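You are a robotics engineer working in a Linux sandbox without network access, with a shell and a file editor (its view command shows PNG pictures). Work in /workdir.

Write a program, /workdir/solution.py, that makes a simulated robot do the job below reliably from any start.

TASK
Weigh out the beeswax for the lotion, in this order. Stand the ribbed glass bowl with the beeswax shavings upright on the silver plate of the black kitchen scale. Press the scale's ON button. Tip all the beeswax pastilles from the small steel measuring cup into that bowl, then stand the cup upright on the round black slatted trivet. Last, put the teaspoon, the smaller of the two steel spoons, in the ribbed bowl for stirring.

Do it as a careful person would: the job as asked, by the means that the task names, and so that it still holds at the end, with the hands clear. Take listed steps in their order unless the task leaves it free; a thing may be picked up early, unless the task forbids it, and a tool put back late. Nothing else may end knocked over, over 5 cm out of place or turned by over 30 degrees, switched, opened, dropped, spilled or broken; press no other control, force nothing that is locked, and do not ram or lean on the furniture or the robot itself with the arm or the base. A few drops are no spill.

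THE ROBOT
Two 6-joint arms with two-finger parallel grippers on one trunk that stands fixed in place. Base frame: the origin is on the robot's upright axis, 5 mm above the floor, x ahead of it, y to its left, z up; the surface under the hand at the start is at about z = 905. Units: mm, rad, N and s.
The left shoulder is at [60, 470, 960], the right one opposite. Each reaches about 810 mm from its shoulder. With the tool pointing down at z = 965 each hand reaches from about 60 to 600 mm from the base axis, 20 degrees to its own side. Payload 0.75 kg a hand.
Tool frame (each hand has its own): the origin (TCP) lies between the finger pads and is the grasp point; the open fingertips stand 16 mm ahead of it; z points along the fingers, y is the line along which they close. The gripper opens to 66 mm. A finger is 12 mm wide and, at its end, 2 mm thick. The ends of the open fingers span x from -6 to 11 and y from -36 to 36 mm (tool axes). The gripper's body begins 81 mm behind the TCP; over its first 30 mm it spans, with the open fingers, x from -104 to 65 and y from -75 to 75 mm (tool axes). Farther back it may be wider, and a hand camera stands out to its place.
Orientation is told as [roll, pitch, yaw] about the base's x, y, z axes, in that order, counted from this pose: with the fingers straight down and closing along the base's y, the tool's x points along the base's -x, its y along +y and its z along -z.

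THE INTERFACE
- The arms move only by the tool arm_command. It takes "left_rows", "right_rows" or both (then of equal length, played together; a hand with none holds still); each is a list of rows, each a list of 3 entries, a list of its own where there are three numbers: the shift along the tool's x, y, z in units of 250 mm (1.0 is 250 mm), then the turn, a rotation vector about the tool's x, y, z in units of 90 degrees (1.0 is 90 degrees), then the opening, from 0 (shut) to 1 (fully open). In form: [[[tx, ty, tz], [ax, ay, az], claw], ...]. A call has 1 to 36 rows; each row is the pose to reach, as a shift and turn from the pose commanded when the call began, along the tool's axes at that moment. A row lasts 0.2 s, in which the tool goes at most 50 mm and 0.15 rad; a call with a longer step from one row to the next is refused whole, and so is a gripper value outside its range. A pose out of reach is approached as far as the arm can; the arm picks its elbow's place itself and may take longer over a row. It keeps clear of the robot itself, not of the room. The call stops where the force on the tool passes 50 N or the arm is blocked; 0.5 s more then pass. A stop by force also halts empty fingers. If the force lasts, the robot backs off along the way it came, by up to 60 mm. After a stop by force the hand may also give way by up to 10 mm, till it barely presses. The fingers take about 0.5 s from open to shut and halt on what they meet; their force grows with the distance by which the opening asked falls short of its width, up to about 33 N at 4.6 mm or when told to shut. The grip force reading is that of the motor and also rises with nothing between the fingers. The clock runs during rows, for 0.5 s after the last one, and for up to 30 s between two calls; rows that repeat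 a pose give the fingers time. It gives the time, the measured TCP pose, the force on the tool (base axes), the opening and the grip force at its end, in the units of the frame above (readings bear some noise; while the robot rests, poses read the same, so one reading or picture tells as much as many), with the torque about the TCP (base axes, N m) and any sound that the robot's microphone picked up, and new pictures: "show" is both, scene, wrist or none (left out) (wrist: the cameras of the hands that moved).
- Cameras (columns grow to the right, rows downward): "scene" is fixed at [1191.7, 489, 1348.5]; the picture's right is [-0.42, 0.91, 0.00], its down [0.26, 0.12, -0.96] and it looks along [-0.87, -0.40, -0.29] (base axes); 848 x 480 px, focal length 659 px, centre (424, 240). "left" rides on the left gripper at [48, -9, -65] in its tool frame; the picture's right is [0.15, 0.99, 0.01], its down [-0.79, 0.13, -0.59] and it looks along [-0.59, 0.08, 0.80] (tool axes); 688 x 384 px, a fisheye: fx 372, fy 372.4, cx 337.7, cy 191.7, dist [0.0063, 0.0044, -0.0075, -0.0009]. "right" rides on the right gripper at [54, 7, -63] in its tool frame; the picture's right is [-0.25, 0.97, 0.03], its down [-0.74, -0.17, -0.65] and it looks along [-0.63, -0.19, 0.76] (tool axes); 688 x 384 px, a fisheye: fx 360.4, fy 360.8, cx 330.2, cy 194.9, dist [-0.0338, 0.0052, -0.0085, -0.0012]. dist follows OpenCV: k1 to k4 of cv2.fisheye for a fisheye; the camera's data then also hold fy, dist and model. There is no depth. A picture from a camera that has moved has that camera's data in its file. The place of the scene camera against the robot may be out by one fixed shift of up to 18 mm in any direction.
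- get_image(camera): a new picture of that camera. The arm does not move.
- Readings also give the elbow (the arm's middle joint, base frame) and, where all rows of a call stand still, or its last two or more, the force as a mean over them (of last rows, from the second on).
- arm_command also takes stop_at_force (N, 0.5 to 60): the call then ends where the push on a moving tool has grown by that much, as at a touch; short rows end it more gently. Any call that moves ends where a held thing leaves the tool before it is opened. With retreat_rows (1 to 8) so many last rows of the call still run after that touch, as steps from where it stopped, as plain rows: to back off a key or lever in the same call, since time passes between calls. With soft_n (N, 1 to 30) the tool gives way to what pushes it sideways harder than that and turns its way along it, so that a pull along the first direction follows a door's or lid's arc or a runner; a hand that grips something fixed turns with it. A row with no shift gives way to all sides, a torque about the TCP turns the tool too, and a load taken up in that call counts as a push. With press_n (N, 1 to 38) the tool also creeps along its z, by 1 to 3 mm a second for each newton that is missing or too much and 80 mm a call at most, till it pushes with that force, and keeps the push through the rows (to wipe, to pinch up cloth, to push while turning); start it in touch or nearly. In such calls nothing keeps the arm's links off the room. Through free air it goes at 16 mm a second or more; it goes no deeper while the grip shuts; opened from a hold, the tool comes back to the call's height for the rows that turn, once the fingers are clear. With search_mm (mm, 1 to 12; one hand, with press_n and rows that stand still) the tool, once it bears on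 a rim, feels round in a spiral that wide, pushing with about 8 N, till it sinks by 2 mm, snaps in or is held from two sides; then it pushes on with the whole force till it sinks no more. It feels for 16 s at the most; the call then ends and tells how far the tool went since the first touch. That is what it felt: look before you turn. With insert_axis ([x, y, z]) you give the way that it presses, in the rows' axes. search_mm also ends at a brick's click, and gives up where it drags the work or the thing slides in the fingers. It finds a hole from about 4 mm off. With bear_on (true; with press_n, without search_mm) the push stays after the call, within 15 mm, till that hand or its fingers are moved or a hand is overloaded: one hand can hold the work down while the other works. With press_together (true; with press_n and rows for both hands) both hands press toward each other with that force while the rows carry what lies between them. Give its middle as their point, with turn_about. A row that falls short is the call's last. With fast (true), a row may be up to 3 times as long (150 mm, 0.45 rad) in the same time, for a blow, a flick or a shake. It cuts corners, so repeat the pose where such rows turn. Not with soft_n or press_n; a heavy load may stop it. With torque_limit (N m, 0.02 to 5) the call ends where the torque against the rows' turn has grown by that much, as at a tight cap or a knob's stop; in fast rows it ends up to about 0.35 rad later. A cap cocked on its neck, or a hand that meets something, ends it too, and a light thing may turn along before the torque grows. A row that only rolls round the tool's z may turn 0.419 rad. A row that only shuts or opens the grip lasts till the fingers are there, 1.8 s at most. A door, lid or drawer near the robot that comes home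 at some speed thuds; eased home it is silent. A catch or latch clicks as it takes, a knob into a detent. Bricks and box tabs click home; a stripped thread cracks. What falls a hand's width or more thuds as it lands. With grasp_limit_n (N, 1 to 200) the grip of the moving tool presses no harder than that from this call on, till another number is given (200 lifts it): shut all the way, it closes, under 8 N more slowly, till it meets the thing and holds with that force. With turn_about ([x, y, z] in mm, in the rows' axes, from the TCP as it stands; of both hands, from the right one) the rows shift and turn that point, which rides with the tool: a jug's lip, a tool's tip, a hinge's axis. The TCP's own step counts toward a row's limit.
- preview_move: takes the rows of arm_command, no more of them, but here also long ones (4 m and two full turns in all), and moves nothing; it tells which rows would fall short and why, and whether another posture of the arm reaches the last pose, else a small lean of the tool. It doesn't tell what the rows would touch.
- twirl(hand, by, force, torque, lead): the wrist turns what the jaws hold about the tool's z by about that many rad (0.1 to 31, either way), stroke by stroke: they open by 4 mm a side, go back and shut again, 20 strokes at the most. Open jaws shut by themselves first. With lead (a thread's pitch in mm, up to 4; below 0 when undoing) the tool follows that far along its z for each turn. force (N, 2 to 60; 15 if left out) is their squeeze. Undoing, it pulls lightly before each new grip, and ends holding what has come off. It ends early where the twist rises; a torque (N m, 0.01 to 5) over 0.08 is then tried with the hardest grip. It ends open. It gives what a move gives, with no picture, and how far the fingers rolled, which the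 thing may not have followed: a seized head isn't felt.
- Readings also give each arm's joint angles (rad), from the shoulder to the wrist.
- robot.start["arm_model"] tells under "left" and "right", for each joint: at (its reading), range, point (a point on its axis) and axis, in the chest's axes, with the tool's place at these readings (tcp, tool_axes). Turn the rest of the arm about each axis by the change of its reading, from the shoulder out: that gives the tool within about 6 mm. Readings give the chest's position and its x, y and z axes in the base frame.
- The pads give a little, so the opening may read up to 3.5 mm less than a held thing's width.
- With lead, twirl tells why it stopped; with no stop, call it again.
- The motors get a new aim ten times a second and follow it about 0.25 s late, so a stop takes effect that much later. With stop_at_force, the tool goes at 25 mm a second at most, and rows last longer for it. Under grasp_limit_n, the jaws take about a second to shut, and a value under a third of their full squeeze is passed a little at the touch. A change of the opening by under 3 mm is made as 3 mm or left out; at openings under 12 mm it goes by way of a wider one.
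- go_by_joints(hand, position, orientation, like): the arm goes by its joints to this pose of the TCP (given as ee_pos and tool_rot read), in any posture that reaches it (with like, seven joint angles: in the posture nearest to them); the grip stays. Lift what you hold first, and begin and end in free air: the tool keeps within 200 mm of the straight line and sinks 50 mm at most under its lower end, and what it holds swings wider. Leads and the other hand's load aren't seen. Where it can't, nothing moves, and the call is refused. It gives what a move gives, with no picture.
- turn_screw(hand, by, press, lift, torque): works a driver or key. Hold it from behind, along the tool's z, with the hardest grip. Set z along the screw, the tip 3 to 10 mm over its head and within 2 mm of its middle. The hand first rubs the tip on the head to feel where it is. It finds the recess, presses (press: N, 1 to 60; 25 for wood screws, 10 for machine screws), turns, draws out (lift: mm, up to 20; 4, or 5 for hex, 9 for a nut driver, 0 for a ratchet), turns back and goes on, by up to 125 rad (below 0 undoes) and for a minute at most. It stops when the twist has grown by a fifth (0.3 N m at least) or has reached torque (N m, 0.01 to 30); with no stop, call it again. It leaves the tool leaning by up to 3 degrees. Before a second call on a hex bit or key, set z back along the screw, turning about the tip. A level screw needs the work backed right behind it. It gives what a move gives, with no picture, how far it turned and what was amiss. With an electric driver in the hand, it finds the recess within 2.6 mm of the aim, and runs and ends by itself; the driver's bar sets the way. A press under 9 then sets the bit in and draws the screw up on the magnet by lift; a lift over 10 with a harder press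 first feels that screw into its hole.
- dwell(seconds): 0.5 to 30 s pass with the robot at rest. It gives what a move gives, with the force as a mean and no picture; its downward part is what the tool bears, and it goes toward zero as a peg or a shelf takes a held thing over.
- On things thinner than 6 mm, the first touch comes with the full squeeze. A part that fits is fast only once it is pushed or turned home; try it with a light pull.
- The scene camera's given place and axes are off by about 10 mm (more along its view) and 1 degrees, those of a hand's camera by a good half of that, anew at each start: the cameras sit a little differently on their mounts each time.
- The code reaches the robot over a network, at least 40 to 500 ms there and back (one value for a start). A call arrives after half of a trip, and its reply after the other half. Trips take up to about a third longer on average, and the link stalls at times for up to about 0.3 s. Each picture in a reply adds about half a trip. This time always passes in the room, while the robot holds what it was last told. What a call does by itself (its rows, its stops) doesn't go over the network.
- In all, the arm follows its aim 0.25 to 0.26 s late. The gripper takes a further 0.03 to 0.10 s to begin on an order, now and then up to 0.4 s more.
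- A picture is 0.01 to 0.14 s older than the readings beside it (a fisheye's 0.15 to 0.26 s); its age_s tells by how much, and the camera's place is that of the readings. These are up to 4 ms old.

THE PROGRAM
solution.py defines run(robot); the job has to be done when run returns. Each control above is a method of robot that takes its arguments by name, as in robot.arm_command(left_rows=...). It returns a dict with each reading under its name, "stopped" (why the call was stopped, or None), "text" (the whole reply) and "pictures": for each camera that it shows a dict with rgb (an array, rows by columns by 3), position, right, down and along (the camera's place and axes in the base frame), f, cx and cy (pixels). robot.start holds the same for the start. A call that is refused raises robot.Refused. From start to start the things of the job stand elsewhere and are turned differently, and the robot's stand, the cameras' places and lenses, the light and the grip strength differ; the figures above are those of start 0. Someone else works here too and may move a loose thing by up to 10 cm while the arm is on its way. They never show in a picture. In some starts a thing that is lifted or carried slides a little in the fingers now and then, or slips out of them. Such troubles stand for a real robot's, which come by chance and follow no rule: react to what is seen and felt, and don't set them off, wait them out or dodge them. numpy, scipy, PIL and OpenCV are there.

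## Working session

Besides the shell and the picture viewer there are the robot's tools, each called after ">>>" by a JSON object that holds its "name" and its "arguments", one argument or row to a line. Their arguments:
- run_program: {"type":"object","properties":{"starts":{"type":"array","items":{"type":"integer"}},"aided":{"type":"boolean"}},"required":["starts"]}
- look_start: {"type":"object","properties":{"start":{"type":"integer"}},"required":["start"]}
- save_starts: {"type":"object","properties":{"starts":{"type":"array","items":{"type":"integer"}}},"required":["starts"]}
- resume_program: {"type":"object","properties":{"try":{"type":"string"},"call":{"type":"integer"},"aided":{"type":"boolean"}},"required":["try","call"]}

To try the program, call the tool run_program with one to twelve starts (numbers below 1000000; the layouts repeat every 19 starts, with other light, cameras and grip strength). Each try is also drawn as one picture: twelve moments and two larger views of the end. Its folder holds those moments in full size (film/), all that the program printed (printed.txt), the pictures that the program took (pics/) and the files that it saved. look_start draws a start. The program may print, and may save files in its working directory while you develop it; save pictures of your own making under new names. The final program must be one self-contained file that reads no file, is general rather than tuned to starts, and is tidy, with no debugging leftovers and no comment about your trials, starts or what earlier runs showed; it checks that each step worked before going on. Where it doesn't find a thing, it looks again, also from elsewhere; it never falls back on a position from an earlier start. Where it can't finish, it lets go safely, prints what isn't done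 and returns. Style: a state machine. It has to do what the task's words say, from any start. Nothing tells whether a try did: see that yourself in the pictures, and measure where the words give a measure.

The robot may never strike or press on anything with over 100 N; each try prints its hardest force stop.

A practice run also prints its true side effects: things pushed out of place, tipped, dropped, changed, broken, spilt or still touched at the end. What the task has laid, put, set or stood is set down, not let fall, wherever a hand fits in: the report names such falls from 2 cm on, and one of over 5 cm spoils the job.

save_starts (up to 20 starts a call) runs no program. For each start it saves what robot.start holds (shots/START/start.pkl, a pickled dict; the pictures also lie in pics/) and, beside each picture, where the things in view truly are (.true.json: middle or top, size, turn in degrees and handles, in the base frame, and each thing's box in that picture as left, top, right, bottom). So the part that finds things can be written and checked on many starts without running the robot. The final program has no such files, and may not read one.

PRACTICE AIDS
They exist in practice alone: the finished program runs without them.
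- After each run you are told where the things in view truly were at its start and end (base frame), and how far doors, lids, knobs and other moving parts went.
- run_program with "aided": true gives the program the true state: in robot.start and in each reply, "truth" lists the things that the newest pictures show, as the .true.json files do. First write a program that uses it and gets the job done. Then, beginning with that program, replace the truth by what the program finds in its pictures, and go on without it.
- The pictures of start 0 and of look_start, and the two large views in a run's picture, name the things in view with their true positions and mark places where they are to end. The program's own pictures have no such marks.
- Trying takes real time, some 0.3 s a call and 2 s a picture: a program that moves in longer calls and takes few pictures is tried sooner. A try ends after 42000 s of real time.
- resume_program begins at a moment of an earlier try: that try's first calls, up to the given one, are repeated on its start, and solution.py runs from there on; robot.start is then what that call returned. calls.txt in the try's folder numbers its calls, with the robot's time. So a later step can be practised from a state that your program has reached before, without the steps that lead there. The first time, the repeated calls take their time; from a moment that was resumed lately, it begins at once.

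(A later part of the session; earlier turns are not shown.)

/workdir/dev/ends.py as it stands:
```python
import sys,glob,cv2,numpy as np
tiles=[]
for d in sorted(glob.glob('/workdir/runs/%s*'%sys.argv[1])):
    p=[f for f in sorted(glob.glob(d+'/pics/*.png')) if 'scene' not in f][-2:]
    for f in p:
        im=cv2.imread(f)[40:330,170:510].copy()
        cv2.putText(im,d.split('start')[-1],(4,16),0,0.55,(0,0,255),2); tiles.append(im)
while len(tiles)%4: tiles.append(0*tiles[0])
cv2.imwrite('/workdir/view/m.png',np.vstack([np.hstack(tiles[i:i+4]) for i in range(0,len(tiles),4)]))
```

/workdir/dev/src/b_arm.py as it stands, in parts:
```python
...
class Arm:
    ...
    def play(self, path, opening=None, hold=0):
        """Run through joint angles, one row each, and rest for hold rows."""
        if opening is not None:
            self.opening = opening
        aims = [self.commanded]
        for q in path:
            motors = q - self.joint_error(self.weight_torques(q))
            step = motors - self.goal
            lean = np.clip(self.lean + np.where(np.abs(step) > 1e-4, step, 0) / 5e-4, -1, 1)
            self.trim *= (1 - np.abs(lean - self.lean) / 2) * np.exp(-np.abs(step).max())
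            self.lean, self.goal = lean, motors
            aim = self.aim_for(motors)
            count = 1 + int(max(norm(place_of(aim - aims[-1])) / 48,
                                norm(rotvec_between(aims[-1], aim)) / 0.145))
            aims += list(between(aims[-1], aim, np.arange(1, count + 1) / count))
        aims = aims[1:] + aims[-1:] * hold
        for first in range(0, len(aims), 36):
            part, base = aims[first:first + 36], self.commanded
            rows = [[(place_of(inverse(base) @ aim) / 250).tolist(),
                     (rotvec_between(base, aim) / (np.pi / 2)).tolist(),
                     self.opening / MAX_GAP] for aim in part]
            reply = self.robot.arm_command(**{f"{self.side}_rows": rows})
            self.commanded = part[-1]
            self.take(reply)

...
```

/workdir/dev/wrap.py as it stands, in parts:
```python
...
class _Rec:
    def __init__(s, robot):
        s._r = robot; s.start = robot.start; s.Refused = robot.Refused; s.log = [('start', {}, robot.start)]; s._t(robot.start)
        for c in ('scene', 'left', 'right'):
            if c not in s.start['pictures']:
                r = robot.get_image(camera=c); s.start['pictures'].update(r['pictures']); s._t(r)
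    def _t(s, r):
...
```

>>> {"name": "run_program", "arguments": {
  "starts": [5000,5001,5002,5003,5004,5005,5006]
}}

```text
start 5000: the program ran to its end; ended at 653 s after 285 calls; force stops 0; side effects: none; picture: runs/035_start5000/film.png
truly, at the start (base frame, mm): ribbed glass bowl middle [456.0, -53.0, 947.0], turned -89.0 degrees; scale plate top [366.0, 319.0, 921.0], turned -103.0 degrees; scale power button middle [304.0, 381.0, 921.0], slid to -0.0 (shut 0.0, open 2.0); measuring cup middle [630.0, 30.0, 928.0], turned -103.0 degrees; trivet top [369.0, 106.0, 920.0], turned 8.0 degrees; teaspoon middle [308.0, -29.0, 909.0], turned 16.0 degrees; spoon middle [345.0, -544.0, 910.0], turned 38.0 degrees; tea tree bottle cap middle [353.0, -273.0, 962.0], turned -134.0 degrees; timer dial middle [457.0, -576.0, 949.0], turned to 0.0 degrees (shut 0.0, open 355.0); kitchen scale middle [344.0, 324.0, 911.0], turned -103.0 degrees; scale tare button middle [283.0, 290.0, 921.0], slid to -0.0 (shut 0.0, open 2.0); kitchen timer middle [457.0, -576.0, 919.0], turned -104.0 degrees; pot holder middle [347.0, 644.0, 908.0], turned -89.0 degrees; tea tree oil bottle middle [353.0, -273.0, 933.0], turned -134.0 degrees; hot plate dial middle [544.0, 437.0, 969.0], turned to 0.0 degrees (shut 0.0, open 165.0); lotion jar lid middle [551.0, -479.0, 949.0], turned -111.0 degrees
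truly, at the end (base frame, mm): ribbed glass bowl middle [365.0, 312.0, 966.0], turned -93.0 degrees; scale power button middle [305.0, 381.0, 921.0], slid to -0.0 (shut 0.0, open 2.0); measuring cup middle [332.0, 125.0, 946.0], turned 146.0 degrees; trivet top [369.0, 106.0, 920.0], turned 8.0 degrees; teaspoon middle [349.0, 305.0, 974.0], turned 19.0 degrees; spoon middle [345.0, -544.0, 910.0], turned 38.0 degrees; tea tree bottle cap middle [353.0, -273.0, 962.0], turned -134.0 degrees; timer dial middle [457.0, -576.0, 949.0], turned to 0.0 degrees (shut 0.0, open 355.0); kitchen scale middle [344.0, 324.0, 911.0], turned -103.0 degrees; kitchen timer middle [457.0, -576.0, 919.0], turned -104.0 degrees; hot plate dial middle [544.0, 437.0, 969.0], turned to 0.0 degrees (shut 0.0, open 165.0); tea tree oil bottle middle [353.0, -273.0, 933.0], turned -134.0 degrees; pot holder middle [347.0, 644.0, 908.0], turned -89.0 degrees; lotion jar lid middle [551.0, -479.0, 949.0], turned -111.0 degrees; lavender bottle cap middle [397.0, -218.0, 962.0], turned -70.0 degrees; lotion jar middle [551.0, -479.0, 927.0], turned -111.0 degrees
truly, parts that move: scale power button slides from 0 (shut) to 2 (open) mm: -0 at the start, -0 to 1.5 on the way, -0 at the end; timer dial turns from 0 (shut) to 355 (open) degrees: 0 at the start, 0 to 0 on the way, 0 at the end; scale tare button slides from 0 (shut) to 2 (open) mm: -0 at the start, -0 to -0 on the way, -0 at the end; hot plate dial turns from 0 (shut) to 165 (open) degrees: 0 at the start, 0 to 0 on the way, 0 at the end; left beater turns from 0 (shut) to 360 (open) degrees: 0 at the start, 0 to 0 on the way, 0 at the end
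The job is done.

start 5001: the program ran to its end; ended at 503 s after 254 calls; force stops 0; side effects: none; picture: runs/035_start5001/film.png
truly, at the start (base frame, mm): ribbed glass bowl middle [523.0, -1.0, 965.0], turned -86.0 degrees; scale plate top [401.0, 370.0, 939.0], turned -70.0 degrees; scale power button middle [315.0, 389.0, 939.0], slid to -0.0 (shut 0.0, open 2.0); measuring cup middle [670.0, 235.0, 946.0], turned -172.0 degrees; trivet top [433.0, 161.0, 938.0], turned 150.0 degrees; teaspoon middle [375.0, 21.0, 927.0], turned -159.0 degrees; kitchen scale middle [380.0, 363.0, 930.0], turned -70.0 degrees; spoon middle [435.0, -487.0, 929.0], turned 101.0 degrees; scale tare button middle [348.0, 301.0, 939.0], slid to -0.0 (shut 0.0, open 2.0); pot holder middle [401.0, 601.0, 926.0], turned -72.0 degrees; timer dial middle [550.0, -523.0, 968.0], turned to 0.0 degrees (shut 0.0, open 355.0); hot plate dial middle [587.0, 493.0, 987.0], turned to 0.0 degrees (shut 0.0, open 165.0); kitchen timer middle [550.0, -523.0, 937.0], turned -101.0 degrees; lavender bottle cap middle [444.0, -182.0, 981.0], turned -93.0 degrees; tea tree bottle cap middle [487.0, -203.0, 981.0], turned -83.0 degrees; lavender oil bottle middle [444.0, -182.0, 952.0], turned -93.0 degrees
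truly, at the end (base frame, mm): ribbed glass bowl middle [407.0, 371.0, 984.0], turned -77.0 degrees; scale plate top [401.0, 370.0, 939.0], turned -70.0 degrees; scale power button middle [315.0, 389.0, 939.0], slid to -0.0 (shut 0.0, open 2.0); measuring cup middle [420.0, 200.0, 964.0], turned 108.0 degrees; trivet top [433.0, 161.0, 938.0], turned 150.0 degrees; teaspoon middle [405.0, 389.0, 999.0], turned -71.0 degrees; kitchen scale middle [380.0, 363.0, 930.0], turned -70.0 degrees; spoon middle [435.0, -487.0, 929.0], turned 101.0 degrees; pot holder middle [401.0, 601.0, 926.0], turned -72.0 degrees; timer dial middle [550.0, -523.0, 968.0], turned to 0.0 degrees (shut 0.0, open 355.0); hot plate dial middle [587.0, 493.0, 987.0], turned to 0.0 degrees (shut 0.0, open 165.0); kitchen timer middle [550.0, -523.0, 937.0], turned -101.0 degrees; lavender bottle cap middle [444.0, -182.0, 981.0], turned -93.0 degrees; tea tree bottle cap middle [487.0, -203.0, 981.0], turned -83.0 degrees; lavender oil bottle middle [444.0, -182.0, 952.0], turned -93.0 degrees; tea tree oil bottle middle [487.0, -203.0, 952.0], turned -83.0 degrees
truly, parts that move: scale power button slides from 0 (shut) to 2 (open) mm: -0 at the start, -0 to 1.5 on the way, -0 at the end; scale tare button slides from 0 (shut) to 2 (open) mm: -0 at the start, -0 to -0 on the way, -0 at the end; timer dial turns from 0 (shut) to 355 (open) degrees: 0 at the start, 0 to 0 on the way, 0 at the end; hot plate dial turns from 0 (shut) to 165 (open) degrees: 0 at the start, 0 to 0 on the way, 0 at the end
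The job is done.

start 5002: the program ran to its end; ended at 642 s after 305 calls; force stops 0; side effects: none; picture: runs/035_start5002/film.png
truly, at the start (base frame, mm): ribbed glass bowl middle [527.0, -332.0, 955.0], turned -89.0 degrees; scale plate top [479.0, -152.0, 930.0], turned -90.0 degrees; scale power button middle [405.0, -105.0, 930.0], slid to -0.0 (shut 0.0, open 2.0); measuring cup middle [699.0, -247.0, 936.0], turned -121.0 degrees; trivet top [411.0, 83.0, 928.0], turned 154.0 degrees; teaspoon middle [383.0, -311.0, 917.0], turned 14.0 degrees; tea tree bottle cap middle [447.0, -542.0, 971.0], turned -61.0 degrees; lavender bottle cap middle [465.0, -496.0, 971.0], turned -71.0 degrees; coconut oil bowl middle [421.0, -416.0, 945.0], turned -89.0 degrees; coconut oil lump middle [405.0, -436.0, 921.0]; coconut oil lump middle [410.0, -404.0, 923.0]; coconut oil lump middle [433.0, -442.0, 922.0]; tea tree oil bottle middle [447.0, -542.0, 942.0], turned -61.0 degrees; lavender oil bottle middle [465.0, -496.0, 942.0], turned -71.0 degrees; coconut oil lump middle [443.0, -426.0, 923.0]; pot holder middle [440.0, 366.0, 916.0], turned -87.0 degrees
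truly, at the end (base frame, mm): ribbed glass bowl middle [479.0, -152.0, 975.0], turned -82.0 degrees; scale power button middle [405.0, -105.0, 930.0], slid to -0.0 (shut 0.0, open 2.0); measuring cup middle [405.0, 43.0, 954.0], turned -94.0 degrees; trivet top [411.0, 83.0, 928.0], turned 154.0 degrees; teaspoon middle [478.0, -136.0, 990.0], turned -91.0 degrees; tea tree bottle cap middle [447.0, -542.0, 971.0], turned -61.0 degrees; lavender bottle cap middle [465.0, -496.0, 971.0], turned -71.0 degrees; coconut oil bowl middle [421.0, -416.0, 945.0], turned -89.0 degrees; coconut oil lump middle [405.0, -436.0, 921.0]; coconut oil lump middle [410.0, -404.0, 923.0]; coconut oil lump middle [433.0, -442.0, 922.0]; tea tree oil bottle middle [447.0, -542.0, 942.0], turned -61.0 degrees; lavender oil bottle middle [465.0, -496.0, 942.0], turned -71.0 degrees; coconut oil lump middle [443.0, -426.0, 923.0]; pot holder middle [440.0, 366.0, 916.0], turned -87.0 degrees; shea butter bowl middle [560.0, -480.0, 945.0], turned -79.0 degrees
truly, parts that move: scale power button slides from 0 (shut) to 2 (open) mm: -0 at the start, -0 to 1.5 on the way, -0 at the end; hot plate dial turns from 0 (shut) to 165 (open) degrees: 0 at the start, 0 to 0 on the way, 0 at the end; timer dial turns from 0 (shut) to 355 (open) degrees: 0 at the start, 0 to 0 on the way, 0 at the end; scale tare button slides from 0 (shut) to 2 (open) mm: -0 at the start, -0 to -0 on the way, -0 at the end; top island chest drawer slides from 0 (shut) to 475 (open) mm: 0 at the start, 0 to 0 on the way, 0 at the end
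The job is done.

start 5003: the program ran to its end; ended at 776 s after 325 calls; force stops 0; side effects: none; picture: runs/035_start5003/film.png
truly, at the start (base frame, mm): ribbed glass bowl middle [478.0, -56.0, 949.0], turned -86.0 degrees; scale plate top [392.0, 349.0, 924.0], turned -100.0 degrees; scale power button middle [328.0, 409.0, 923.0], slid to -0.0 (shut 0.0, open 2.0); measuring cup middle [641.0, 78.0, 930.0], turned 143.0 degrees; trivet top [376.0, 143.0, 922.0], turned 39.0 degrees; teaspoon middle [333.0, -32.0, 911.0], turned 9.0 degrees; spoon middle [395.0, -542.0, 913.0], turned 41.0 degrees; kitchen scale middle [370.0, 353.0, 914.0], turned -100.0 degrees; scale tare button middle [311.0, 316.0, 923.0], slid to -0.0 (shut 0.0, open 2.0); pot holder middle [350.0, 614.0, 910.0], turned -85.0 degrees; tea tree bottle cap middle [441.0, -294.0, 965.0], turned -117.0 degrees; lavender bottle cap middle [388.0, -260.0, 965.0], turned -49.0 degrees; hot plate dial middle [541.0, 438.0, 971.0], turned to 0.0 degrees (shut 0.0, open 165.0); timer dial middle [506.0, -578.0, 952.0], turned to 0.0 degrees (shut 0.0, open 355.0); tea tree oil bottle middle [441.0, -294.0, 936.0], turned -117.0 degrees; lavender oil bottle middle [388.0, -260.0, 936.0], turned -49.0 degrees
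truly, at the end (base frame, mm): ribbed glass bowl middle [395.0, 346.0, 968.0], turned -72.0 degrees; scale plate top [392.0, 349.0, 924.0], turned -100.0 degrees; scale power button middle [328.0, 409.0, 923.0], slid to -0.0 (shut 0.0, open 2.0); measuring cup middle [370.0, 183.0, 948.0], turned 92.0 degrees; trivet top [376.0, 143.0, 922.0], turned 39.0 degrees; teaspoon middle [417.0, 333.0, 979.0], turned 146.0 degrees; spoon middle [395.0, -542.0, 913.0], turned 41.0 degrees; scale tare button middle [311.0, 316.0, 923.0], slid to -0.0 (shut 0.0, open 2.0); kitchen scale middle [371.0, 353.0, 914.0], turned -100.0 degrees; tea tree bottle cap middle [441.0, -294.0, 965.0], turned -117.0 degrees; lavender bottle cap middle [388.0, -260.0, 965.0], turned -49.0 degrees; pot holder middle [350.0, 614.0, 910.0], turned -85.0 degrees; hot plate dial middle [541.0, 438.0, 971.0], turned to 0.0 degrees (shut 0.0, open 165.0); timer dial middle [506.0, -578.0, 952.0], turned to 0.0 degrees (shut 0.0, open 355.0); tea tree oil bottle middle [441.0, -294.0, 936.0], turned -117.0 degrees; lavender oil bottle middle [388.0, -260.0, 936.0], turned -49.0 degrees
truly, parts that move: scale power button slides from 0 (shut) to 2 (open) mm: -0 at the start, -0 to 1.5 on the way, -0 at the end; scale tare button slides from 0 (shut) to 2 (open) mm: -0 at the start, -0 to -0 on the way, -0 at the end; hot plate dial turns from 0 (shut) to 165 (open) degrees: 0 at the start, 0 to 0 on the way, 0 at the end; timer dial turns from 0 (shut) to 355 (open) degrees: 0 at the start, 0 to 0 on the way, 0 at the end; top island chest drawer slides from 0 (shut) to 475 (open) mm: 0 at the start, 0 to 0 on the way, 0 at the end
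TAKE_TEASPOON: the teaspoon is not where it was
The job is done.

start 5004: the program ran to its end; ended at 517 s after 262 calls; force stops 0; side effects: none; picture: runs/035_start5004/film.png
truly, at the start (base frame, mm): ribbed glass bowl middle [484.0, -104.0, 958.0], turned -88.0 degrees; scale plate top [418.0, 79.0, 933.0], turned -102.0 degrees; scale power button middle [356.0, 140.0, 933.0], slid to -0.0 (shut 0.0, open 2.0); measuring cup middle [661.0, 98.0, 939.0], turned -56.0 degrees; trivet top [391.0, 320.0, 931.0], turned -9.0 degrees; teaspoon middle [343.0, -65.0, 921.0], turned 12.0 degrees; tea tree bottle cap middle [398.0, -337.0, 974.0], turned -96.0 degrees; pot holder middle [378.0, 554.0, 919.0], turned -86.0 degrees; tea tree oil bottle middle [398.0, -337.0, 945.0], turned -96.0 degrees; spoon middle [384.0, -601.0, 922.0], turned 38.0 degrees; lavender bottle cap middle [423.0, -286.0, 974.0], turned -68.0 degrees; trivet middle [391.0, 320.0, 922.0], turned -9.0 degrees; lavender oil bottle middle [423.0, -286.0, 945.0], turned -68.0 degrees; timer dial middle [492.0, -627.0, 961.0], turned to 0.0 degrees (shut 0.0, open 355.0); hot plate dial middle [566.0, 387.0, 981.0], turned to 0.0 degrees (shut 0.0, open 165.0); kitchen timer middle [492.0, -627.0, 931.0], turned -103.0 degrees
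truly, at the end (base frame, mm): ribbed glass bowl middle [417.0, 90.0, 978.0], turned -21.0 degrees; scale plate top [418.0, 79.0, 933.0], turned -102.0 degrees; scale power button middle [356.0, 140.0, 933.0], slid to -0.0 (shut 0.0, open 2.0); measuring cup middle [423.0, 286.0, 957.0], turned -48.0 degrees; trivet top [391.0, 320.0, 931.0], turned -9.0 degrees; teaspoon middle [413.0, 65.0, 992.0], turned 79.0 degrees; tea tree bottle cap middle [398.0, -337.0, 974.0], turned -96.0 degrees; pot holder middle [378.0, 554.0, 919.0], turned -86.0 degrees; tea tree oil bottle middle [398.0, -337.0, 945.0], turned -96.0 degrees; lavender bottle cap middle [423.0, -286.0, 974.0], turned -68.0 degrees; spoon middle [384.0, -601.0, 922.0], turned 38.0 degrees; trivet middle [391.0, 320.0, 922.0], turned -9.0 degrees; lavender oil bottle middle [423.0, -286.0, 945.0], turned -68.0 degrees; timer dial middle [492.0, -627.0, 961.0], turned to 0.0 degrees (shut 0.0, open 355.0); hot plate dial middle [566.0, 387.0, 981.0], turned to 0.0 degrees (shut 0.0, open 165.0); kitchen timer middle [492.0, -627.0, 931.0], turned -103.0 degrees
truly, parts that move: scale power button slides from 0 (shut) to 2 (open) mm: -0 at the start, -0 to 1.5 on the way, -0 at the end; timer dial turns from 0 (shut) to 355 (open) degrees: 0 at the start, 0 to 0 on the way, 0 at the end; hot plate dial turns from 0 (shut) to 165 (open) degrees: 0 at the start, 0 to 0 on the way, 0 at the end; scale tare button slides from 0 (shut) to 2 (open) mm: -0 at the start, -0 to -0 on the way, -0 at the end
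The job is done.

start 5005: the program ran to its end; ended at 628 s after 305 calls; force stops 0; side effects: none; picture: runs/035_start5005/film.png
truly, at the start (base frame, mm): ribbed glass bowl middle [558.0, -273.0, 947.0], turned -86.0 degrees; scale plate top [473.0, -93.0, 922.0], turned -89.0 degrees; scale power button middle [398.0, -47.0, 922.0], slid to -0.0 (shut 0.0, open 2.0); measuring cup middle [684.0, -114.0, 928.0], turned 6.0 degrees; trivet top [412.0, 138.0, 920.0], turned -18.0 degrees; teaspoon middle [405.0, -265.0, 909.0], turned 3.0 degrees; tea tree bottle cap middle [464.0, -469.0, 963.0], turned -63.0 degrees; tea tree oil bottle middle [464.0, -469.0, 934.0], turned -63.0 degrees; lavender bottle cap middle [508.0, -441.0, 963.0], turned -67.0 degrees; pot holder middle [427.0, 395.0, 908.0], turned -95.0 degrees; coconut oil bowl middle [458.0, -364.0, 937.0], turned -86.0 degrees; coconut oil lump middle [471.0, -389.0, 914.0]; lavender oil bottle middle [508.0, -441.0, 934.0], turned -67.0 degrees; shea butter bowl middle [601.0, -418.0, 937.0], turned -76.0 degrees; spoon middle [478.0, -760.0, 911.0], turned 114.0 degrees; shea butter lump middle [617.0, -435.0, 914.0]
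truly, at the end (base frame, mm): ribbed glass bowl middle [469.0, -93.0, 967.0], turned -83.0 degrees; scale plate top [473.0, -93.0, 922.0], turned -89.0 degrees; scale power button middle [398.0, -47.0, 922.0], slid to -0.0 (shut 0.0, open 2.0); measuring cup middle [446.0, 142.0, 946.0], turned 20.0 degrees; trivet top [412.0, 138.0, 920.0], turned -18.0 degrees; teaspoon middle [485.0, -83.0, 976.0], turned -139.0 degrees; tea tree bottle cap middle [464.0, -469.0, 963.0], turned -63.0 degrees; lavender bottle cap middle [508.0, -441.0, 963.0], turned -67.0 degrees; tea tree oil bottle middle [464.0, -469.0, 934.0], turned -63.0 degrees; coconut oil bowl middle [458.0, -364.0, 937.0], turned -86.0 degrees; pot holder middle [427.0, 395.0, 908.0], turned -95.0 degrees; coconut oil lump middle [446.0, -353.0, 915.0]; coconut oil lump middle [471.0, -389.0, 914.0]; lavender oil bottle middle [508.0, -441.0, 934.0], turned -67.0 degrees; shea butter bowl middle [601.0, -418.0, 937.0], turned -76.0 degrees; spoon middle [478.0, -760.0, 911.0], turned 114.0 degrees
truly, parts that move: scale power button slides from 0 (shut) to 2 (open) mm: -0 at the start, -0 to 1.5 on the way, -0 at the end; hot plate dial turns from 0 (shut) to 165 (open) degrees: 0 at the start, 0 to 0 on the way, 0 at the end; scale tare button slides from 0 (shut) to 2 (open) mm: -0 at the start, -0 to -0 on the way, -0 at the end; timer dial turns from 0 (shut) to 355 (open) degrees: 0 at the start, 0 to 0 on the way, 0 at the end; top island chest drawer slides from 0 (shut) to 475 (open) mm: 0 at the start, 0 to 0 on the way, 0 at the end
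The job is done.

start 5006: the program ran to its end; ended at 713 s after 348 calls; force stops 0; side effects: none; picture: runs/035_start5006/film.png
truly, at the start (base frame, mm): ribbed glass bowl middle [535.0, -215.0, 961.0], turned -89.0 degrees; scale plate top [468.0, -21.0, 936.0], turned -86.0 degrees; scale power button middle [391.0, 20.0, 936.0], slid to -0.0 (shut 0.0, open 2.0); measuring cup middle [651.0, 33.0, 942.0], turned -124.0 degrees; trivet top [433.0, 177.0, 934.0], turned -86.0 degrees; teaspoon middle [391.0, -189.0, 923.0], turned 15.0 degrees; lavender bottle cap middle [435.0, -396.0, 977.0], turned -82.0 degrees; tea tree bottle cap middle [494.0, -455.0, 977.0], turned -61.0 degrees; lavender oil bottle middle [435.0, -396.0, 948.0], turned -82.0 degrees; pot holder middle [423.0, 468.0, 922.0], turned -66.0 degrees; tea tree oil bottle middle [494.0, -455.0, 948.0], turned -61.0 degrees; coconut oil bowl middle [429.0, -299.0, 951.0], turned -89.0 degrees; coconut oil lump middle [418.0, -286.0, 929.0]; spoon middle [407.0, -693.0, 925.0], turned 53.0 degrees; shea butter bowl middle [568.0, -362.0, 951.0], turned -79.0 degrees; shea butter lump middle [554.0, -368.0, 930.0]
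truly, at the end (base frame, mm): ribbed glass bowl middle [472.0, -17.0, 981.0], turned -60.0 degrees; scale plate top [468.0, -21.0, 936.0], turned -86.0 degrees; scale power button middle [391.0, 20.0, 936.0], slid to -0.0 (shut 0.0, open 2.0); measuring cup middle [470.0, 154.0, 960.0], turned -34.0 degrees; trivet top [434.0, 176.0, 934.0], turned -86.0 degrees; teaspoon middle [491.0, -8.0, 991.0], turned -150.0 degrees; lavender bottle cap middle [435.0, -396.0, 977.0], turned -82.0 degrees; tea tree bottle cap middle [494.0, -455.0, 977.0], turned -61.0 degrees; lavender oil bottle middle [435.0, -396.0, 948.0], turned -82.0 degrees; pot holder middle [423.0, 468.0, 922.0], turned -66.0 degrees; tea tree oil bottle middle [494.0, -455.0, 948.0], turned -61.0 degrees; coconut oil bowl middle [429.0, -299.0, 951.0], turned -89.0 degrees; coconut oil lump middle [418.0, -286.0, 929.0]; spoon middle [407.0, -693.0, 925.0], turned 53.0 degrees; shea butter bowl middle [568.0, -362.0, 951.0], turned -79.0 degrees; shea butter lump middle [554.0, -368.0, 930.0]
truly, parts that move: scale power button slides from 0 (shut) to 2 (open) mm: -0 at the start, -0 to 0.8 on the way, -0 at the end; hot plate dial turns from 0 (shut) to 165 (open) degrees: 0 at the start, 0 to 0 on the way, 0 at the end; scale tare button slides from 0 (shut) to 2 (open) mm: -0 at the start, -0 to -0 on the way, -0 at the end; timer dial turns from 0 (shut) to 355 (open) degrees: 0 at the start, 0 to 0 on the way, 0 at the end
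TAKE_CUP: the left hand has not arrived where it was sent
The job is done.
```

```bash
cd /workdir && python dev/ends.py 035 && python -c "
import cv2; im=cv2.imread('view/m.png'); cv2.imwrite('view/m.png',cv2.resize(im,None,fx=.8,fy=.8,interpolation=cv2.INTER_AREA))"; d=runs/035_start5006; ls $d/pics | grep png | sed 's/.png//;s/_left/l/;s/_right/r/;s/_scene/s/' | tail -48 | tr '\n' ' '; grep go_by $d/calls.txt
```

```text
103r 112r 114r 121r 122s 139r 142r 147l 167l 170l 171s 174l 178l 185l 193l 205l 220l 221s 224l 228l 235l 241l 248l 261l 265l 266s 269l 276l 285l 290l 291s 296l 303l 304s 318l 321l 326r 329r 330s 333r 339r 345r 351r 352s 375r 378r 381r 385l 1 0.8 s go_by_joints
27 32.4 s go_by_joints
173 358.7 s go_by_joints
```

View /workdir/view/m.png

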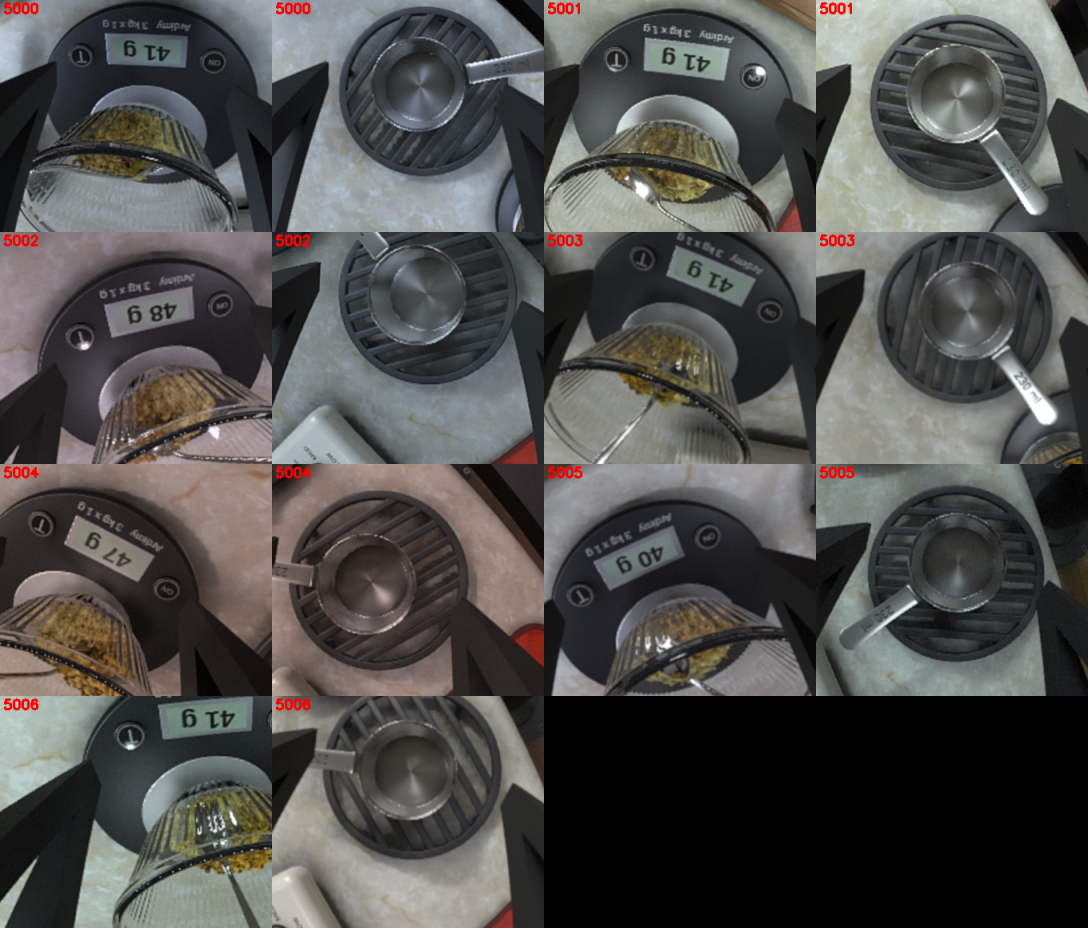

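```bash
cd /workdir && python - <<'EOF'
import cv2,numpy as np,glob
t=[]
for n in (170,178,185,193,205,220):
    im=cv2.imread(glob.glob('runs/035_start5006/pics/%03d_*.png'%n)[0]); im=cv2.resize(im,(400,223),interpolation=cv2.INTER_AREA)
    cv2.putText(im,str(n),(4,16),0,0.55,(0,0,255),2); t.append(im)
cv2.imwrite('view/m.png',np.vstack([np.hstack(t[i:i+3]) for i in (0,3)]))
EOF
sed -n 146,176p runs/035_start5006/calls.txt | sed 's/arm_command/A/;s/get_image/I/' | tr '\n' ';'
```

```text
146 300.4 s I;147 306.1 s A;148 306.9 s A;149 307.0 s I;150 327.6 s A;151 328.4 s A;152 328.6 s I;153 330.9 s A;154 335.6 s A;155 336.5 s A;156 337.4 s A;157 339.1 s A;158 339.9 s A;159 340.1 s I;160 342.6 s A;161 343.4 s A;162 344.8 s A;163 346.2 s A;164 348.1 s A;165 348.9 s A;166 349.0 s I;167 351.9 s A;168 352.9 s A;169 353.7 s A;170 354.5 s A;171 355.3 s A;172 357.8 s A;173 358.7 s go_by_joints;174 359.5 s A;175 360.9 s A;176 362.6 s A;
```

View /workdir/view/m.png

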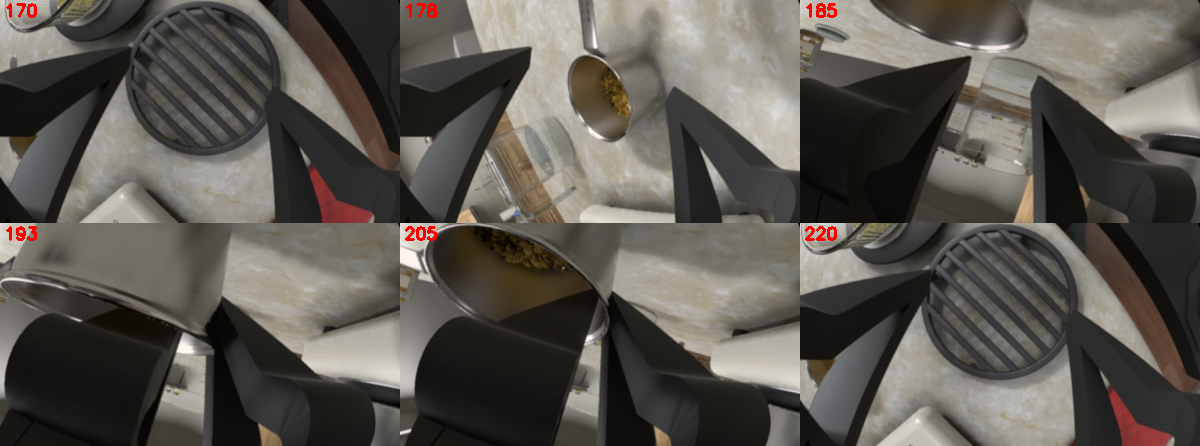

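>>> {"name": "run_program", "arguments": {
  "starts": [5007,5008,5009,5010,5011,5012]
}}

```text
start 5007: the program ran to its end; ended at 561 s after 264 calls; force stops 0; side effects: none; picture: runs/036_start5007/film.png
truly, at the start (base frame, mm): ribbed glass bowl middle [620.0, 224.0, 956.0], turned 80.0 degrees; scale plate top [429.0, 374.0, 931.0], turned -92.0 degrees; scale power button middle [356.0, 423.0, 930.0], slid to -0.0 (shut 0.0, open 2.0); measuring cup middle [626.0, 509.0, 937.0], turned -168.0 degrees; trivet top [367.0, 616.0, 929.0], turned 61.0 degrees; teaspoon middle [321.0, 194.0, 917.0], turned -157.0 degrees; scale tare button middle [353.0, 329.0, 930.0], slid to -0.0 (shut 0.0, open 2.0); kitchen scale middle [407.0, 374.0, 921.0], turned -92.0 degrees; trivet middle [367.0, 616.0, 920.0], turned 61.0 degrees; tea towel middle [447.0, -564.0, 914.0], its own corners [[341.0, -736.0, 912.0], [346.0, -734.0, 914.0], [345.0, -727.0, 915.0], [344.0, -723.0, 917.0]], 26% lying open; timer dial middle [504.0, -338.0, 959.0], turned to 0.0 degrees (shut 0.0, open 355.0); spoon middle [396.0, -293.0, 920.0], turned 68.0 degrees; kitchen timer middle [504.0, -338.0, 928.0], turned -102.0 degrees; hot plate dial middle [567.0, 677.0, 979.0], turned to 0.0 degrees (shut 0.0, open 165.0); silicone spatula middle [604.0, -573.0, 917.0], turned 93.0 degrees; lotion jar lid middle [639.0, -326.0, 958.0], turned -47.0 degrees
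truly, at the end (base frame, mm): ribbed glass bowl middle [430.0, 372.0, 975.0], turned 80.0 degrees; scale plate top [429.0, 374.0, 931.0], turned -92.0 degrees; scale power button middle [356.0, 423.0, 930.0], slid to -0.0 (shut 0.0, open 2.0); measuring cup middle [337.0, 591.0, 955.0], turned -140.0 degrees; trivet top [367.0, 616.0, 929.0], turned 61.0 degrees; teaspoon middle [446.0, 369.0, 987.0], turned 172.0 degrees; scale tare button middle [353.0, 329.0, 930.0], slid to -0.0 (shut 0.0, open 2.0); kitchen scale middle [407.0, 374.0, 921.0], turned -92.0 degrees; trivet middle [367.0, 616.0, 920.0], turned 61.0 degrees; tea towel middle [447.0, -564.0, 914.0], its own corners [[341.0, -736.0, 912.0], [346.0, -734.0, 914.0], [345.0, -727.0, 915.0], [344.0, -723.0, 917.0]], 26% lying open; timer dial middle [504.0, -338.0, 959.0], turned to 0.0 degrees (shut 0.0, open 355.0); kitchen timer middle [504.0, -338.0, 928.0], turned -102.0 degrees; spoon middle [396.0, -293.0, 920.0], turned 68.0 degrees; hot plate dial middle [567.0, 677.0, 979.0], turned to 0.0 degrees (shut 0.0, open 165.0); silicone spatula middle [604.0, -573.0, 917.0], turned 93.0 degrees; lotion jar lid middle [639.0, -326.0, 958.0], turned -47.0 degrees
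truly, parts that move: scale power button slides from 0 (shut) to 2 (open) mm: -0 at the start, -0 to 1.5 on the way, -0 at the end; scale tare button slides from 0 (shut) to 2 (open) mm: -0 at the start, -0 to -0 on the way, -0 at the end; timer dial turns from 0 (shut) to 355 (open) degrees: 0 at the start, 0 to 0 on the way, 0 at the end; hot plate dial turns from 0 (shut) to 165 (open) degrees: 0 at the start, 0 to 0 on the way, 0 at the end; left beater turns from 0 (shut) to 360 (open) degrees: 0 at the start, 0 to 0 on the way, 0 at the end; top island chest drawer slides from 0 (shut) to 475 (open) mm: 0 at the start, 0 to 0 on the way, 0 at the end
STAND_BOWL: the left hand has not arrived where it was sent
The job is done.

start 5008: the program ran to its end; ended at 519 s after 256 calls; force stops 0; side effects: none; picture: runs/036_start5008/film.png
truly, at the start (base frame, mm): ribbed glass bowl middle [497.0, -34.0, 952.0], turned -84.0 degrees; scale plate top [422.0, 121.0, 926.0], turned -74.0 degrees; scale power button middle [338.0, 146.0, 926.0], slid to -0.0 (shut 0.0, open 2.0); measuring cup middle [619.0, 203.0, 933.0], turned 59.0 degrees; trivet top [332.0, 353.0, 925.0], turned -109.0 degrees; teaspoon middle [352.0, -27.0, 914.0], turned 19.0 degrees; pot holder middle [335.0, 563.0, 913.0], turned -91.0 degrees; trivet middle [332.0, 353.0, 916.0], turned -109.0 degrees; spoon middle [408.0, -524.0, 915.0], turned 84.0 degrees; tea tree bottle cap middle [417.0, -259.0, 967.0], turned -94.0 degrees; hot plate dial middle [548.0, 462.0, 974.0], turned to 0.0 degrees (shut 0.0, open 165.0); timer dial middle [538.0, -555.0, 954.0], turned to 0.0 degrees (shut 0.0, open 355.0); tea tree oil bottle middle [417.0, -259.0, 938.0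], turned -94.0 degrees; kitchen timer middle [538.0, -555.0, 924.0], turned -99.0 degrees; lavender bottle cap middle [457.0, -216.0, 967.0], turned -46.0 degrees; lavender oil bottle middle [457.0, -216.0, 938.0], turned -46.0 degrees
truly, at the end (base frame, mm): ribbed glass bowl middle [422.0, 118.0, 971.0], turned -84.0 degrees; scale power button middle [338.0, 146.0, 926.0], slid to -0.0 (shut 0.0, open 2.0); measuring cup middle [299.0, 369.0, 951.0], turned 147.0 degrees; trivet top [332.0, 353.0, 925.0], turned -109.0 degrees; teaspoon middle [427.0, 102.0, 983.0], turned 112.0 degrees; pot holder middle [335.0, 563.0, 913.0], turned -91.0 degrees; trivet middle [332.0, 353.0, 916.0], turned -109.0 degrees; spoon middle [408.0, -524.0, 915.0], turned 84.0 degrees; tea tree bottle cap middle [417.0, -259.0, 967.0], turned -94.0 degrees; hot plate dial middle [548.0, 462.0, 974.0], turned to 0.0 degrees (shut 0.0, open 165.0); timer dial middle [538.0, -555.0, 954.0], turned to 0.0 degrees (shut 0.0, open 355.0); tea tree oil bottle middle [417.0, -259.0, 938.0], turned -94.0 degrees; kitchen timer middle [538.0, -555.0, 924.0], turned -99.0 degrees; lavender bottle cap middle [457.0, -216.0, 967.0], turned -46.0 degrees; lavender oil bottle middle [457.0, -216.0, 938.0], turned -46.0 degrees; lotion jar lid middle [621.0, -457.0, 954.0], turned -126.0 degrees
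truly, parts that move: scale power button slides from 0 (shut) to 2 (open) mm: -0 at the start, -0 to 1.5 on the way, -0 at the end; hot plate dial turns from 0 (shut) to 165 (open) degrees: 0 at the start, 0 to 0 on the way, 0 at the end; timer dial turns from 0 (shut) to 355 (open) degrees: 0 at the start, 0 to 0 on the way, 0 at the end; scale tare button slides from 0 (shut) to 2 (open) mm: -0 at the start, -0 to -0 on the way, -0 at the end
The job is done.

start 5009: the program ran to its end; ended at 580 s after 260 calls; force stops 0; side effects: none; picture: runs/036_start5009/film.png
truly, at the start (base frame, mm): ribbed glass bowl middle [445.0, -59.0, 953.0], turned -92.0 degrees; scale plate top [386.0, 104.0, 928.0], turned -101.0 degrees; scale power button middle [322.0, 164.0, 928.0], slid to -0.0 (shut 0.0, open 2.0); measuring cup middle [576.0, 136.0, 934.0], turned 165.0 degrees; trivet top [336.0, 373.0, 926.0], turned 18.0 degrees; teaspoon middle [299.0, -27.0, 916.0], turned 12.0 degrees; spoon middle [295.0, -527.0, 917.0], turned 69.0 degrees; tea tree bottle cap middle [393.0, -321.0, 969.0], turned -70.0 degrees; trivet middle [336.0, 373.0, 917.0], turned 18.0 degrees; timer dial middle [418.0, -581.0, 956.0], turned to 0.0 degrees (shut 0.0, open 355.0); kitchen timer middle [418.0, -581.0, 926.0], turned -107.0 degrees; tea tree oil bottle middle [393.0, -321.0, 940.0], turned -70.0 degrees; pot holder middle [384.0, 615.0, 914.0], turned -79.0 degrees; lotion jar lid middle [529.0, -483.0, 955.0], turned -52.0 degrees; lavender bottle cap middle [358.0, -229.0, 969.0], turned -94.0 degrees; hot plate dial middle [560.0, 426.0, 976.0], turned to 0.0 degrees (shut 0.0, open 165.0)
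truly, at the end (base frame, mm): ribbed glass bowl middle [392.0, 98.0, 973.0], turned -88.0 degrees; scale power button middle [322.0, 164.0, 928.0], slid to -0.0 (shut 0.0, open 2.0); measuring cup middle [358.0, 405.0, 952.0], turned 56.0 degrees; trivet top [336.0, 373.0, 926.0], turned 18.0 degrees; teaspoon middle [406.0, 86.0, 982.0], turned 126.0 degrees; spoon middle [295.0, -527.0, 917.0], turned 69.0 degrees; tea tree bottle cap middle [393.0, -321.0, 969.0], turned -70.0 degrees; timer dial middle [418.0, -581.0, 956.0], turned to 0.0 degrees (shut 0.0, open 355.0); trivet middle [336.0, 373.0, 917.0], turned 18.0 degrees; kitchen timer middle [418.0, -581.0, 926.0], turned -107.0 degrees; tea tree oil bottle middle [393.0, -321.0, 940.0], turned -70.0 degrees; pot holder middle [384.0, 615.0, 914.0], turned -79.0 degrees; lotion jar lid middle [529.0, -483.0, 955.0], turned -52.0 degrees; lavender bottle cap middle [358.0, -229.0, 969.0], turned -94.0 degrees; hot plate dial middle [560.0, 426.0, 976.0], turned to 0.0 degrees (shut 0.0, open 165.0); lotion jar middle [529.0, -483.0, 933.0], turned -52.0 degrees
truly, parts that move: scale power button slides from 0 (shut) to 2 (open) mm: -0 at the start, -0 to 1.5 on the way, -0 at the end; timer dial turns from 0 (shut) to 355 (open) degrees: 0 at the start, 0 to 0 on the way, 0 at the end; hot plate dial turns from 0 (shut) to 165 (open) degrees: 0 at the start, 0 to 0 on the way, 0 at the end; scale tare button slides from 0 (shut) to 2 (open) mm: -0 at the start, -0 to -0 on the way, -0 at the end; left beater turns from 0 (shut) to 360 (open) degrees: 0 at the start, 0 to 0 on the way, 0 at the end
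The job is done.

start 5010: the program ran to its end; ended at 588 s after 273 calls; force stops 0; side effects: none; picture: runs/036_start5010/film.png
truly, at the start (base frame, mm): ribbed glass bowl middle [493.0, -45.0, 956.0], turned -84.0 degrees; scale plate top [418.0, 134.0, 931.0], turned -95.0 degrees; scale power button middle [348.0, 187.0, 931.0], slid to -0.0 (shut 0.0, open 2.0); measuring cup middle [625.0, 305.0, 937.0], turned 31.0 degrees; trivet top [349.0, 387.0, 929.0], turned 16.0 degrees; teaspoon middle [346.0, -19.0, 918.0], turned -156.0 degrees; trivet middle [349.0, 387.0, 920.0], turned 16.0 degrees; spoon middle [408.0, -537.0, 920.0], turned 78.0 degrees; pot holder middle [325.0, 622.0, 917.0], turned -98.0 degrees; tea tree bottle cap middle [470.0, -296.0, 972.0], turned -81.0 degrees; hot plate dial middle [547.0, 450.0, 979.0], turned to 0.0 degrees (shut 0.0, open 165.0); lavender bottle cap middle [425.0, -242.0, 972.0], turned -88.0 degrees; timer dial middle [532.0, -566.0, 959.0], turned to 0.0 degrees (shut 0.0, open 355.0); tea tree oil bottle middle [470.0, -296.0, 943.0], turned -81.0 degrees; lavender oil bottle middle [425.0, -242.0, 943.0], turned -88.0 degrees; kitchen timer middle [532.0, -566.0, 928.0], turned -99.0 degrees
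truly, at the end (base frame, mm): ribbed glass bowl middle [420.0, 137.0, 976.0], turned -86.0 degrees; scale plate top [418.0, 134.0, 931.0], turned -95.0 degrees; scale power button middle [348.0, 187.0, 931.0], slid to -0.0 (shut 0.0, open 2.0); measuring cup middle [363.0, 345.0, 955.0], turned -68.0 degrees; trivet top [349.0, 387.0, 929.0], turned 16.0 degrees; teaspoon middle [436.0, 160.0, 987.0], turned -125.0 degrees; trivet middle [349.0, 387.0, 920.0], turned 16.0 degrees; spoon middle [408.0, -537.0, 920.0], turned 78.0 degrees; pot holder middle [325.0, 622.0, 917.0], turned -98.0 degrees; hot plate dial middle [547.0, 450.0, 979.0], turned to 0.0 degrees (shut 0.0, open 165.0); tea tree bottle cap middle [470.0, -296.0, 972.0], turned -81.0 degrees; timer dial middle [532.0, -566.0, 959.0], turned to 0.0 degrees (shut 0.0, open 355.0); lavender bottle cap middle [425.0, -242.0, 972.0], turned -88.0 degrees; tea tree oil bottle middle [470.0, -296.0, 943.0], turned -81.0 degrees; kitchen timer middle [532.0, -566.0, 928.0], turned -99.0 degrees; lavender oil bottle middle [425.0, -242.0, 943.0], turned -88.0 degrees
truly, parts that move: scale power button slides from 0 (shut) to 2 (open) mm: -0 at the start, -0 to 1.4 on the way, -0 at the end; hot plate dial turns from 0 (shut) to 165 (open) degrees: 0 at the start, 0 to 0 on the way, 0 at the end; timer dial turns from 0 (shut) to 355 (open) degrees: 0 at the start, 0 to 0 on the way, 0 at the end; scale tare button slides from 0 (shut) to 2 (open) mm: -0 at the start, -0 to -0 on the way, -0 at the end
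The job is done.

start 5011: the program ran to its end; ended at 623 s after 302 calls; force stops 0; side effects: none; picture: runs/036_start5011/film.png
truly, at the start (base frame, mm): ribbed glass bowl middle [512.0, -173.0, 965.0], turned -94.0 degrees; scale plate top [469.0, 24.0, 939.0], turned -84.0 degrees; scale power button middle [391.0, 63.0, 939.0], slid to -0.0 (shut 0.0, open 2.0); measuring cup middle [639.0, 78.0, 946.0], turned 179.0 degrees; trivet top [434.0, 243.0, 938.0], turned 78.0 degrees; teaspoon middle [367.0, -134.0, 927.0], turned 10.0 degrees; tea tree bottle cap middle [413.0, -392.0, 980.0], turned -145.0 degrees; lavender bottle cap middle [409.0, -340.0, 980.0], turned -102.0 degrees; tea tree oil bottle middle [413.0, -392.0, 951.0], turned -145.0 degrees; lavender oil bottle middle [409.0, -340.0, 951.0], turned -102.0 degrees; spoon middle [351.0, -640.0, 928.0], turned 65.0 degrees; pot holder middle [473.0, 513.0, 926.0], turned -76.0 degrees; coconut oil bowl middle [399.0, -247.0, 954.0], turned -94.0 degrees; timer dial middle [460.0, -693.0, 967.0], turned to 0.0 degrees (shut 0.0, open 355.0); coconut oil lump middle [421.0, -258.0, 932.0]; coconut oil lump middle [390.0, -234.0, 932.0]
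truly, at the end (base frame, mm): ribbed glass bowl middle [471.0, 25.0, 984.0], turned -35.0 degrees; scale plate top [469.0, 24.0, 939.0], turned -84.0 degrees; scale power button middle [391.0, 63.0, 939.0], slid to -0.0 (shut 0.0, open 2.0); measuring cup middle [394.0, 244.0, 964.0], turned -179.0 degrees; trivet top [434.0, 243.0, 938.0], turned 79.0 degrees; teaspoon middle [487.0, 32.0, 994.0], turned -153.0 degrees; tea tree bottle cap middle [413.0, -392.0, 980.0], turned -145.0 degrees; lavender bottle cap middle [409.0, -340.0, 980.0], turned -102.0 degrees; tea tree oil bottle middle [413.0, -392.0, 951.0], turned -145.0 degrees; lavender oil bottle middle [409.0, -340.0, 951.0], turned -102.0 degrees; spoon middle [351.0, -640.0, 928.0], turned 65.0 degrees; pot holder middle [473.0, 513.0, 926.0], turned -76.0 degrees; coconut oil bowl middle [399.0, -247.0, 954.0], turned -94.0 degrees; coconut oil lump middle [409.0, -273.0, 931.0]; coconut oil lump middle [421.0, -258.0, 932.0]; timer dial middle [460.0, -693.0, 967.0], turned to 0.0 degrees (shut 0.0, open 355.0)
truly, parts that move: scale power button slides from 0 (shut) to 2 (open) mm: -0 at the start, -0 to 1.5 on the way, -0 at the end; timer dial turns from 0 (shut) to 355 (open) degrees: 0 at the start, 0 to 0 on the way, 0 at the end; hot plate dial turns from 0 (shut) to 165 (open) degrees: 0 at the start, 0 to 0 on the way, 0 at the end; scale tare button slides from 0 (shut) to 2 (open) mm: -0 at the start, -0 to -0 on the way, -0 at the end; top island chest drawer slides from 0 (shut) to 475 (open) mm: 0 at the start, 0 to 0 on the way, 0 at the end
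POUR: there is no way to pour
The job is done.

start 5012: the program ran to its end; ended at 525 s after 258 calls; force stops 0; side effects: none; picture: runs/036_start5012/film.png
truly, at the start (base frame, mm): ribbed glass bowl middle [552.0, -376.0, 957.0], turned -84.0 degrees; scale plate top [411.0, 42.0, 931.0], turned -96.0 degrees; scale power button middle [342.0, 96.0, 931.0], slid to -0.0 (shut 0.0, open 2.0); measuring cup middle [666.0, -102.0, 938.0], turned 62.0 degrees; trivet top [442.0, -201.0, 930.0], turned 136.0 degrees; teaspoon middle [399.0, -356.0, 919.0], turned 6.0 degrees; coconut oil bowl middle [454.0, -469.0, 946.0], turned -84.0 degrees; coconut oil lump middle [443.0, -458.0, 925.0]; coconut oil lump middle [441.0, -490.0, 923.0]; coconut oil lump middle [469.0, -494.0, 923.0]; lavender bottle cap middle [507.0, -562.0, 972.0], turned -64.0 degrees; coconut oil lump middle [478.0, -477.0, 924.0]; tea tree bottle cap middle [495.0, -625.0, 972.0], turned -71.0 degrees; pot holder middle [385.0, 291.0, 918.0], turned -75.0 degrees; lavender oil bottle middle [507.0, -562.0, 943.0], turned -64.0 degrees; tea tree oil bottle middle [495.0, -625.0, 943.0], turned -71.0 degrees
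truly, at the end (base frame, mm): ribbed glass bowl middle [412.0, 44.0, 976.0], turned -47.0 degrees; scale plate top [411.0, 42.0, 931.0], turned -96.0 degrees; scale power button middle [342.0, 96.0, 931.0], slid to -0.0 (shut 0.0, open 2.0); measuring cup middle [472.0, -176.0, 956.0], turned 35.0 degrees; trivet top [442.0, -201.0, 930.0], turned 136.0 degrees; teaspoon middle [420.0, 65.0, 986.0], turned -110.0 degrees; coconut oil bowl middle [454.0, -469.0, 946.0], turned -84.0 degrees; coconut oil lump middle [443.0, -458.0, 925.0]; coconut oil lump middle [441.0, -490.0, 923.0]; lavender bottle cap middle [507.0, -562.0, 972.0], turned -64.0 degrees; coconut oil lump middle [469.0, -494.0, 923.0]; coconut oil lump middle [478.0, -477.0, 924.0]; tea tree bottle cap middle [495.0, -625.0, 972.0], turned -71.0 degrees; lavender oil bottle middle [507.0, -562.0, 943.0], turned -64.0 degrees; pot holder middle [385.0, 291.0, 918.0], turned -75.0 degrees; tea tree oil bottle middle [495.0, -625.0, 943.0], turned -71.0 degrees
truly, parts that move: scale power button slides from 0 (shut) to 2 (open) mm: -0 at the start, -0 to 1.4 on the way, -0 at the end; hot plate dial turns from 0 (shut) to 165 (open) degrees: 0 at the start, 0 to 0 on the way, 0 at the end; scale tare button slides from 0 (shut) to 2 (open) mm: -0 at the start, -0 to -0 on the way, -0 at the end; top island chest drawer slides from 0 (shut) to 475 (open) mm: 0 at the start, 0 to 0 on the way, 0 at the end; second island chest drawer slides from 0 (shut) to 475 (open) mm: 0 at the start, 0 to 0 on the way, 0 at the end
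The job is done.
```

```bash
cd /workdir && python dev/ends.py 036 && python -c "
import cv2; im=cv2.imread('view/m.png'); cv2.imwrite('view/m.png',cv2.resize(im,None,fx=.8,fy=.8,interpolation=cv2.INTER_AREA))"; for d in runs/03[56]*; do echo -n "${d##*start}:$(ls $d/pics/*scene.png | wc -l) "; done; echo "| re-poured 4013: $(ls runs/032*4013/pics/*scene.png | wc -l)"; cmp solution.py dev/final_v3.py && cmp solution.py runs/036_start5012/solution.py && echo same
```

```text
5000:9 5001:9 5002:9 5003:10 5004:9 5005:10 5006:10 5007:9 5008:9 5009:9 5010:9 5011:10 5012:9 | re-poured 4013: 13
same
```

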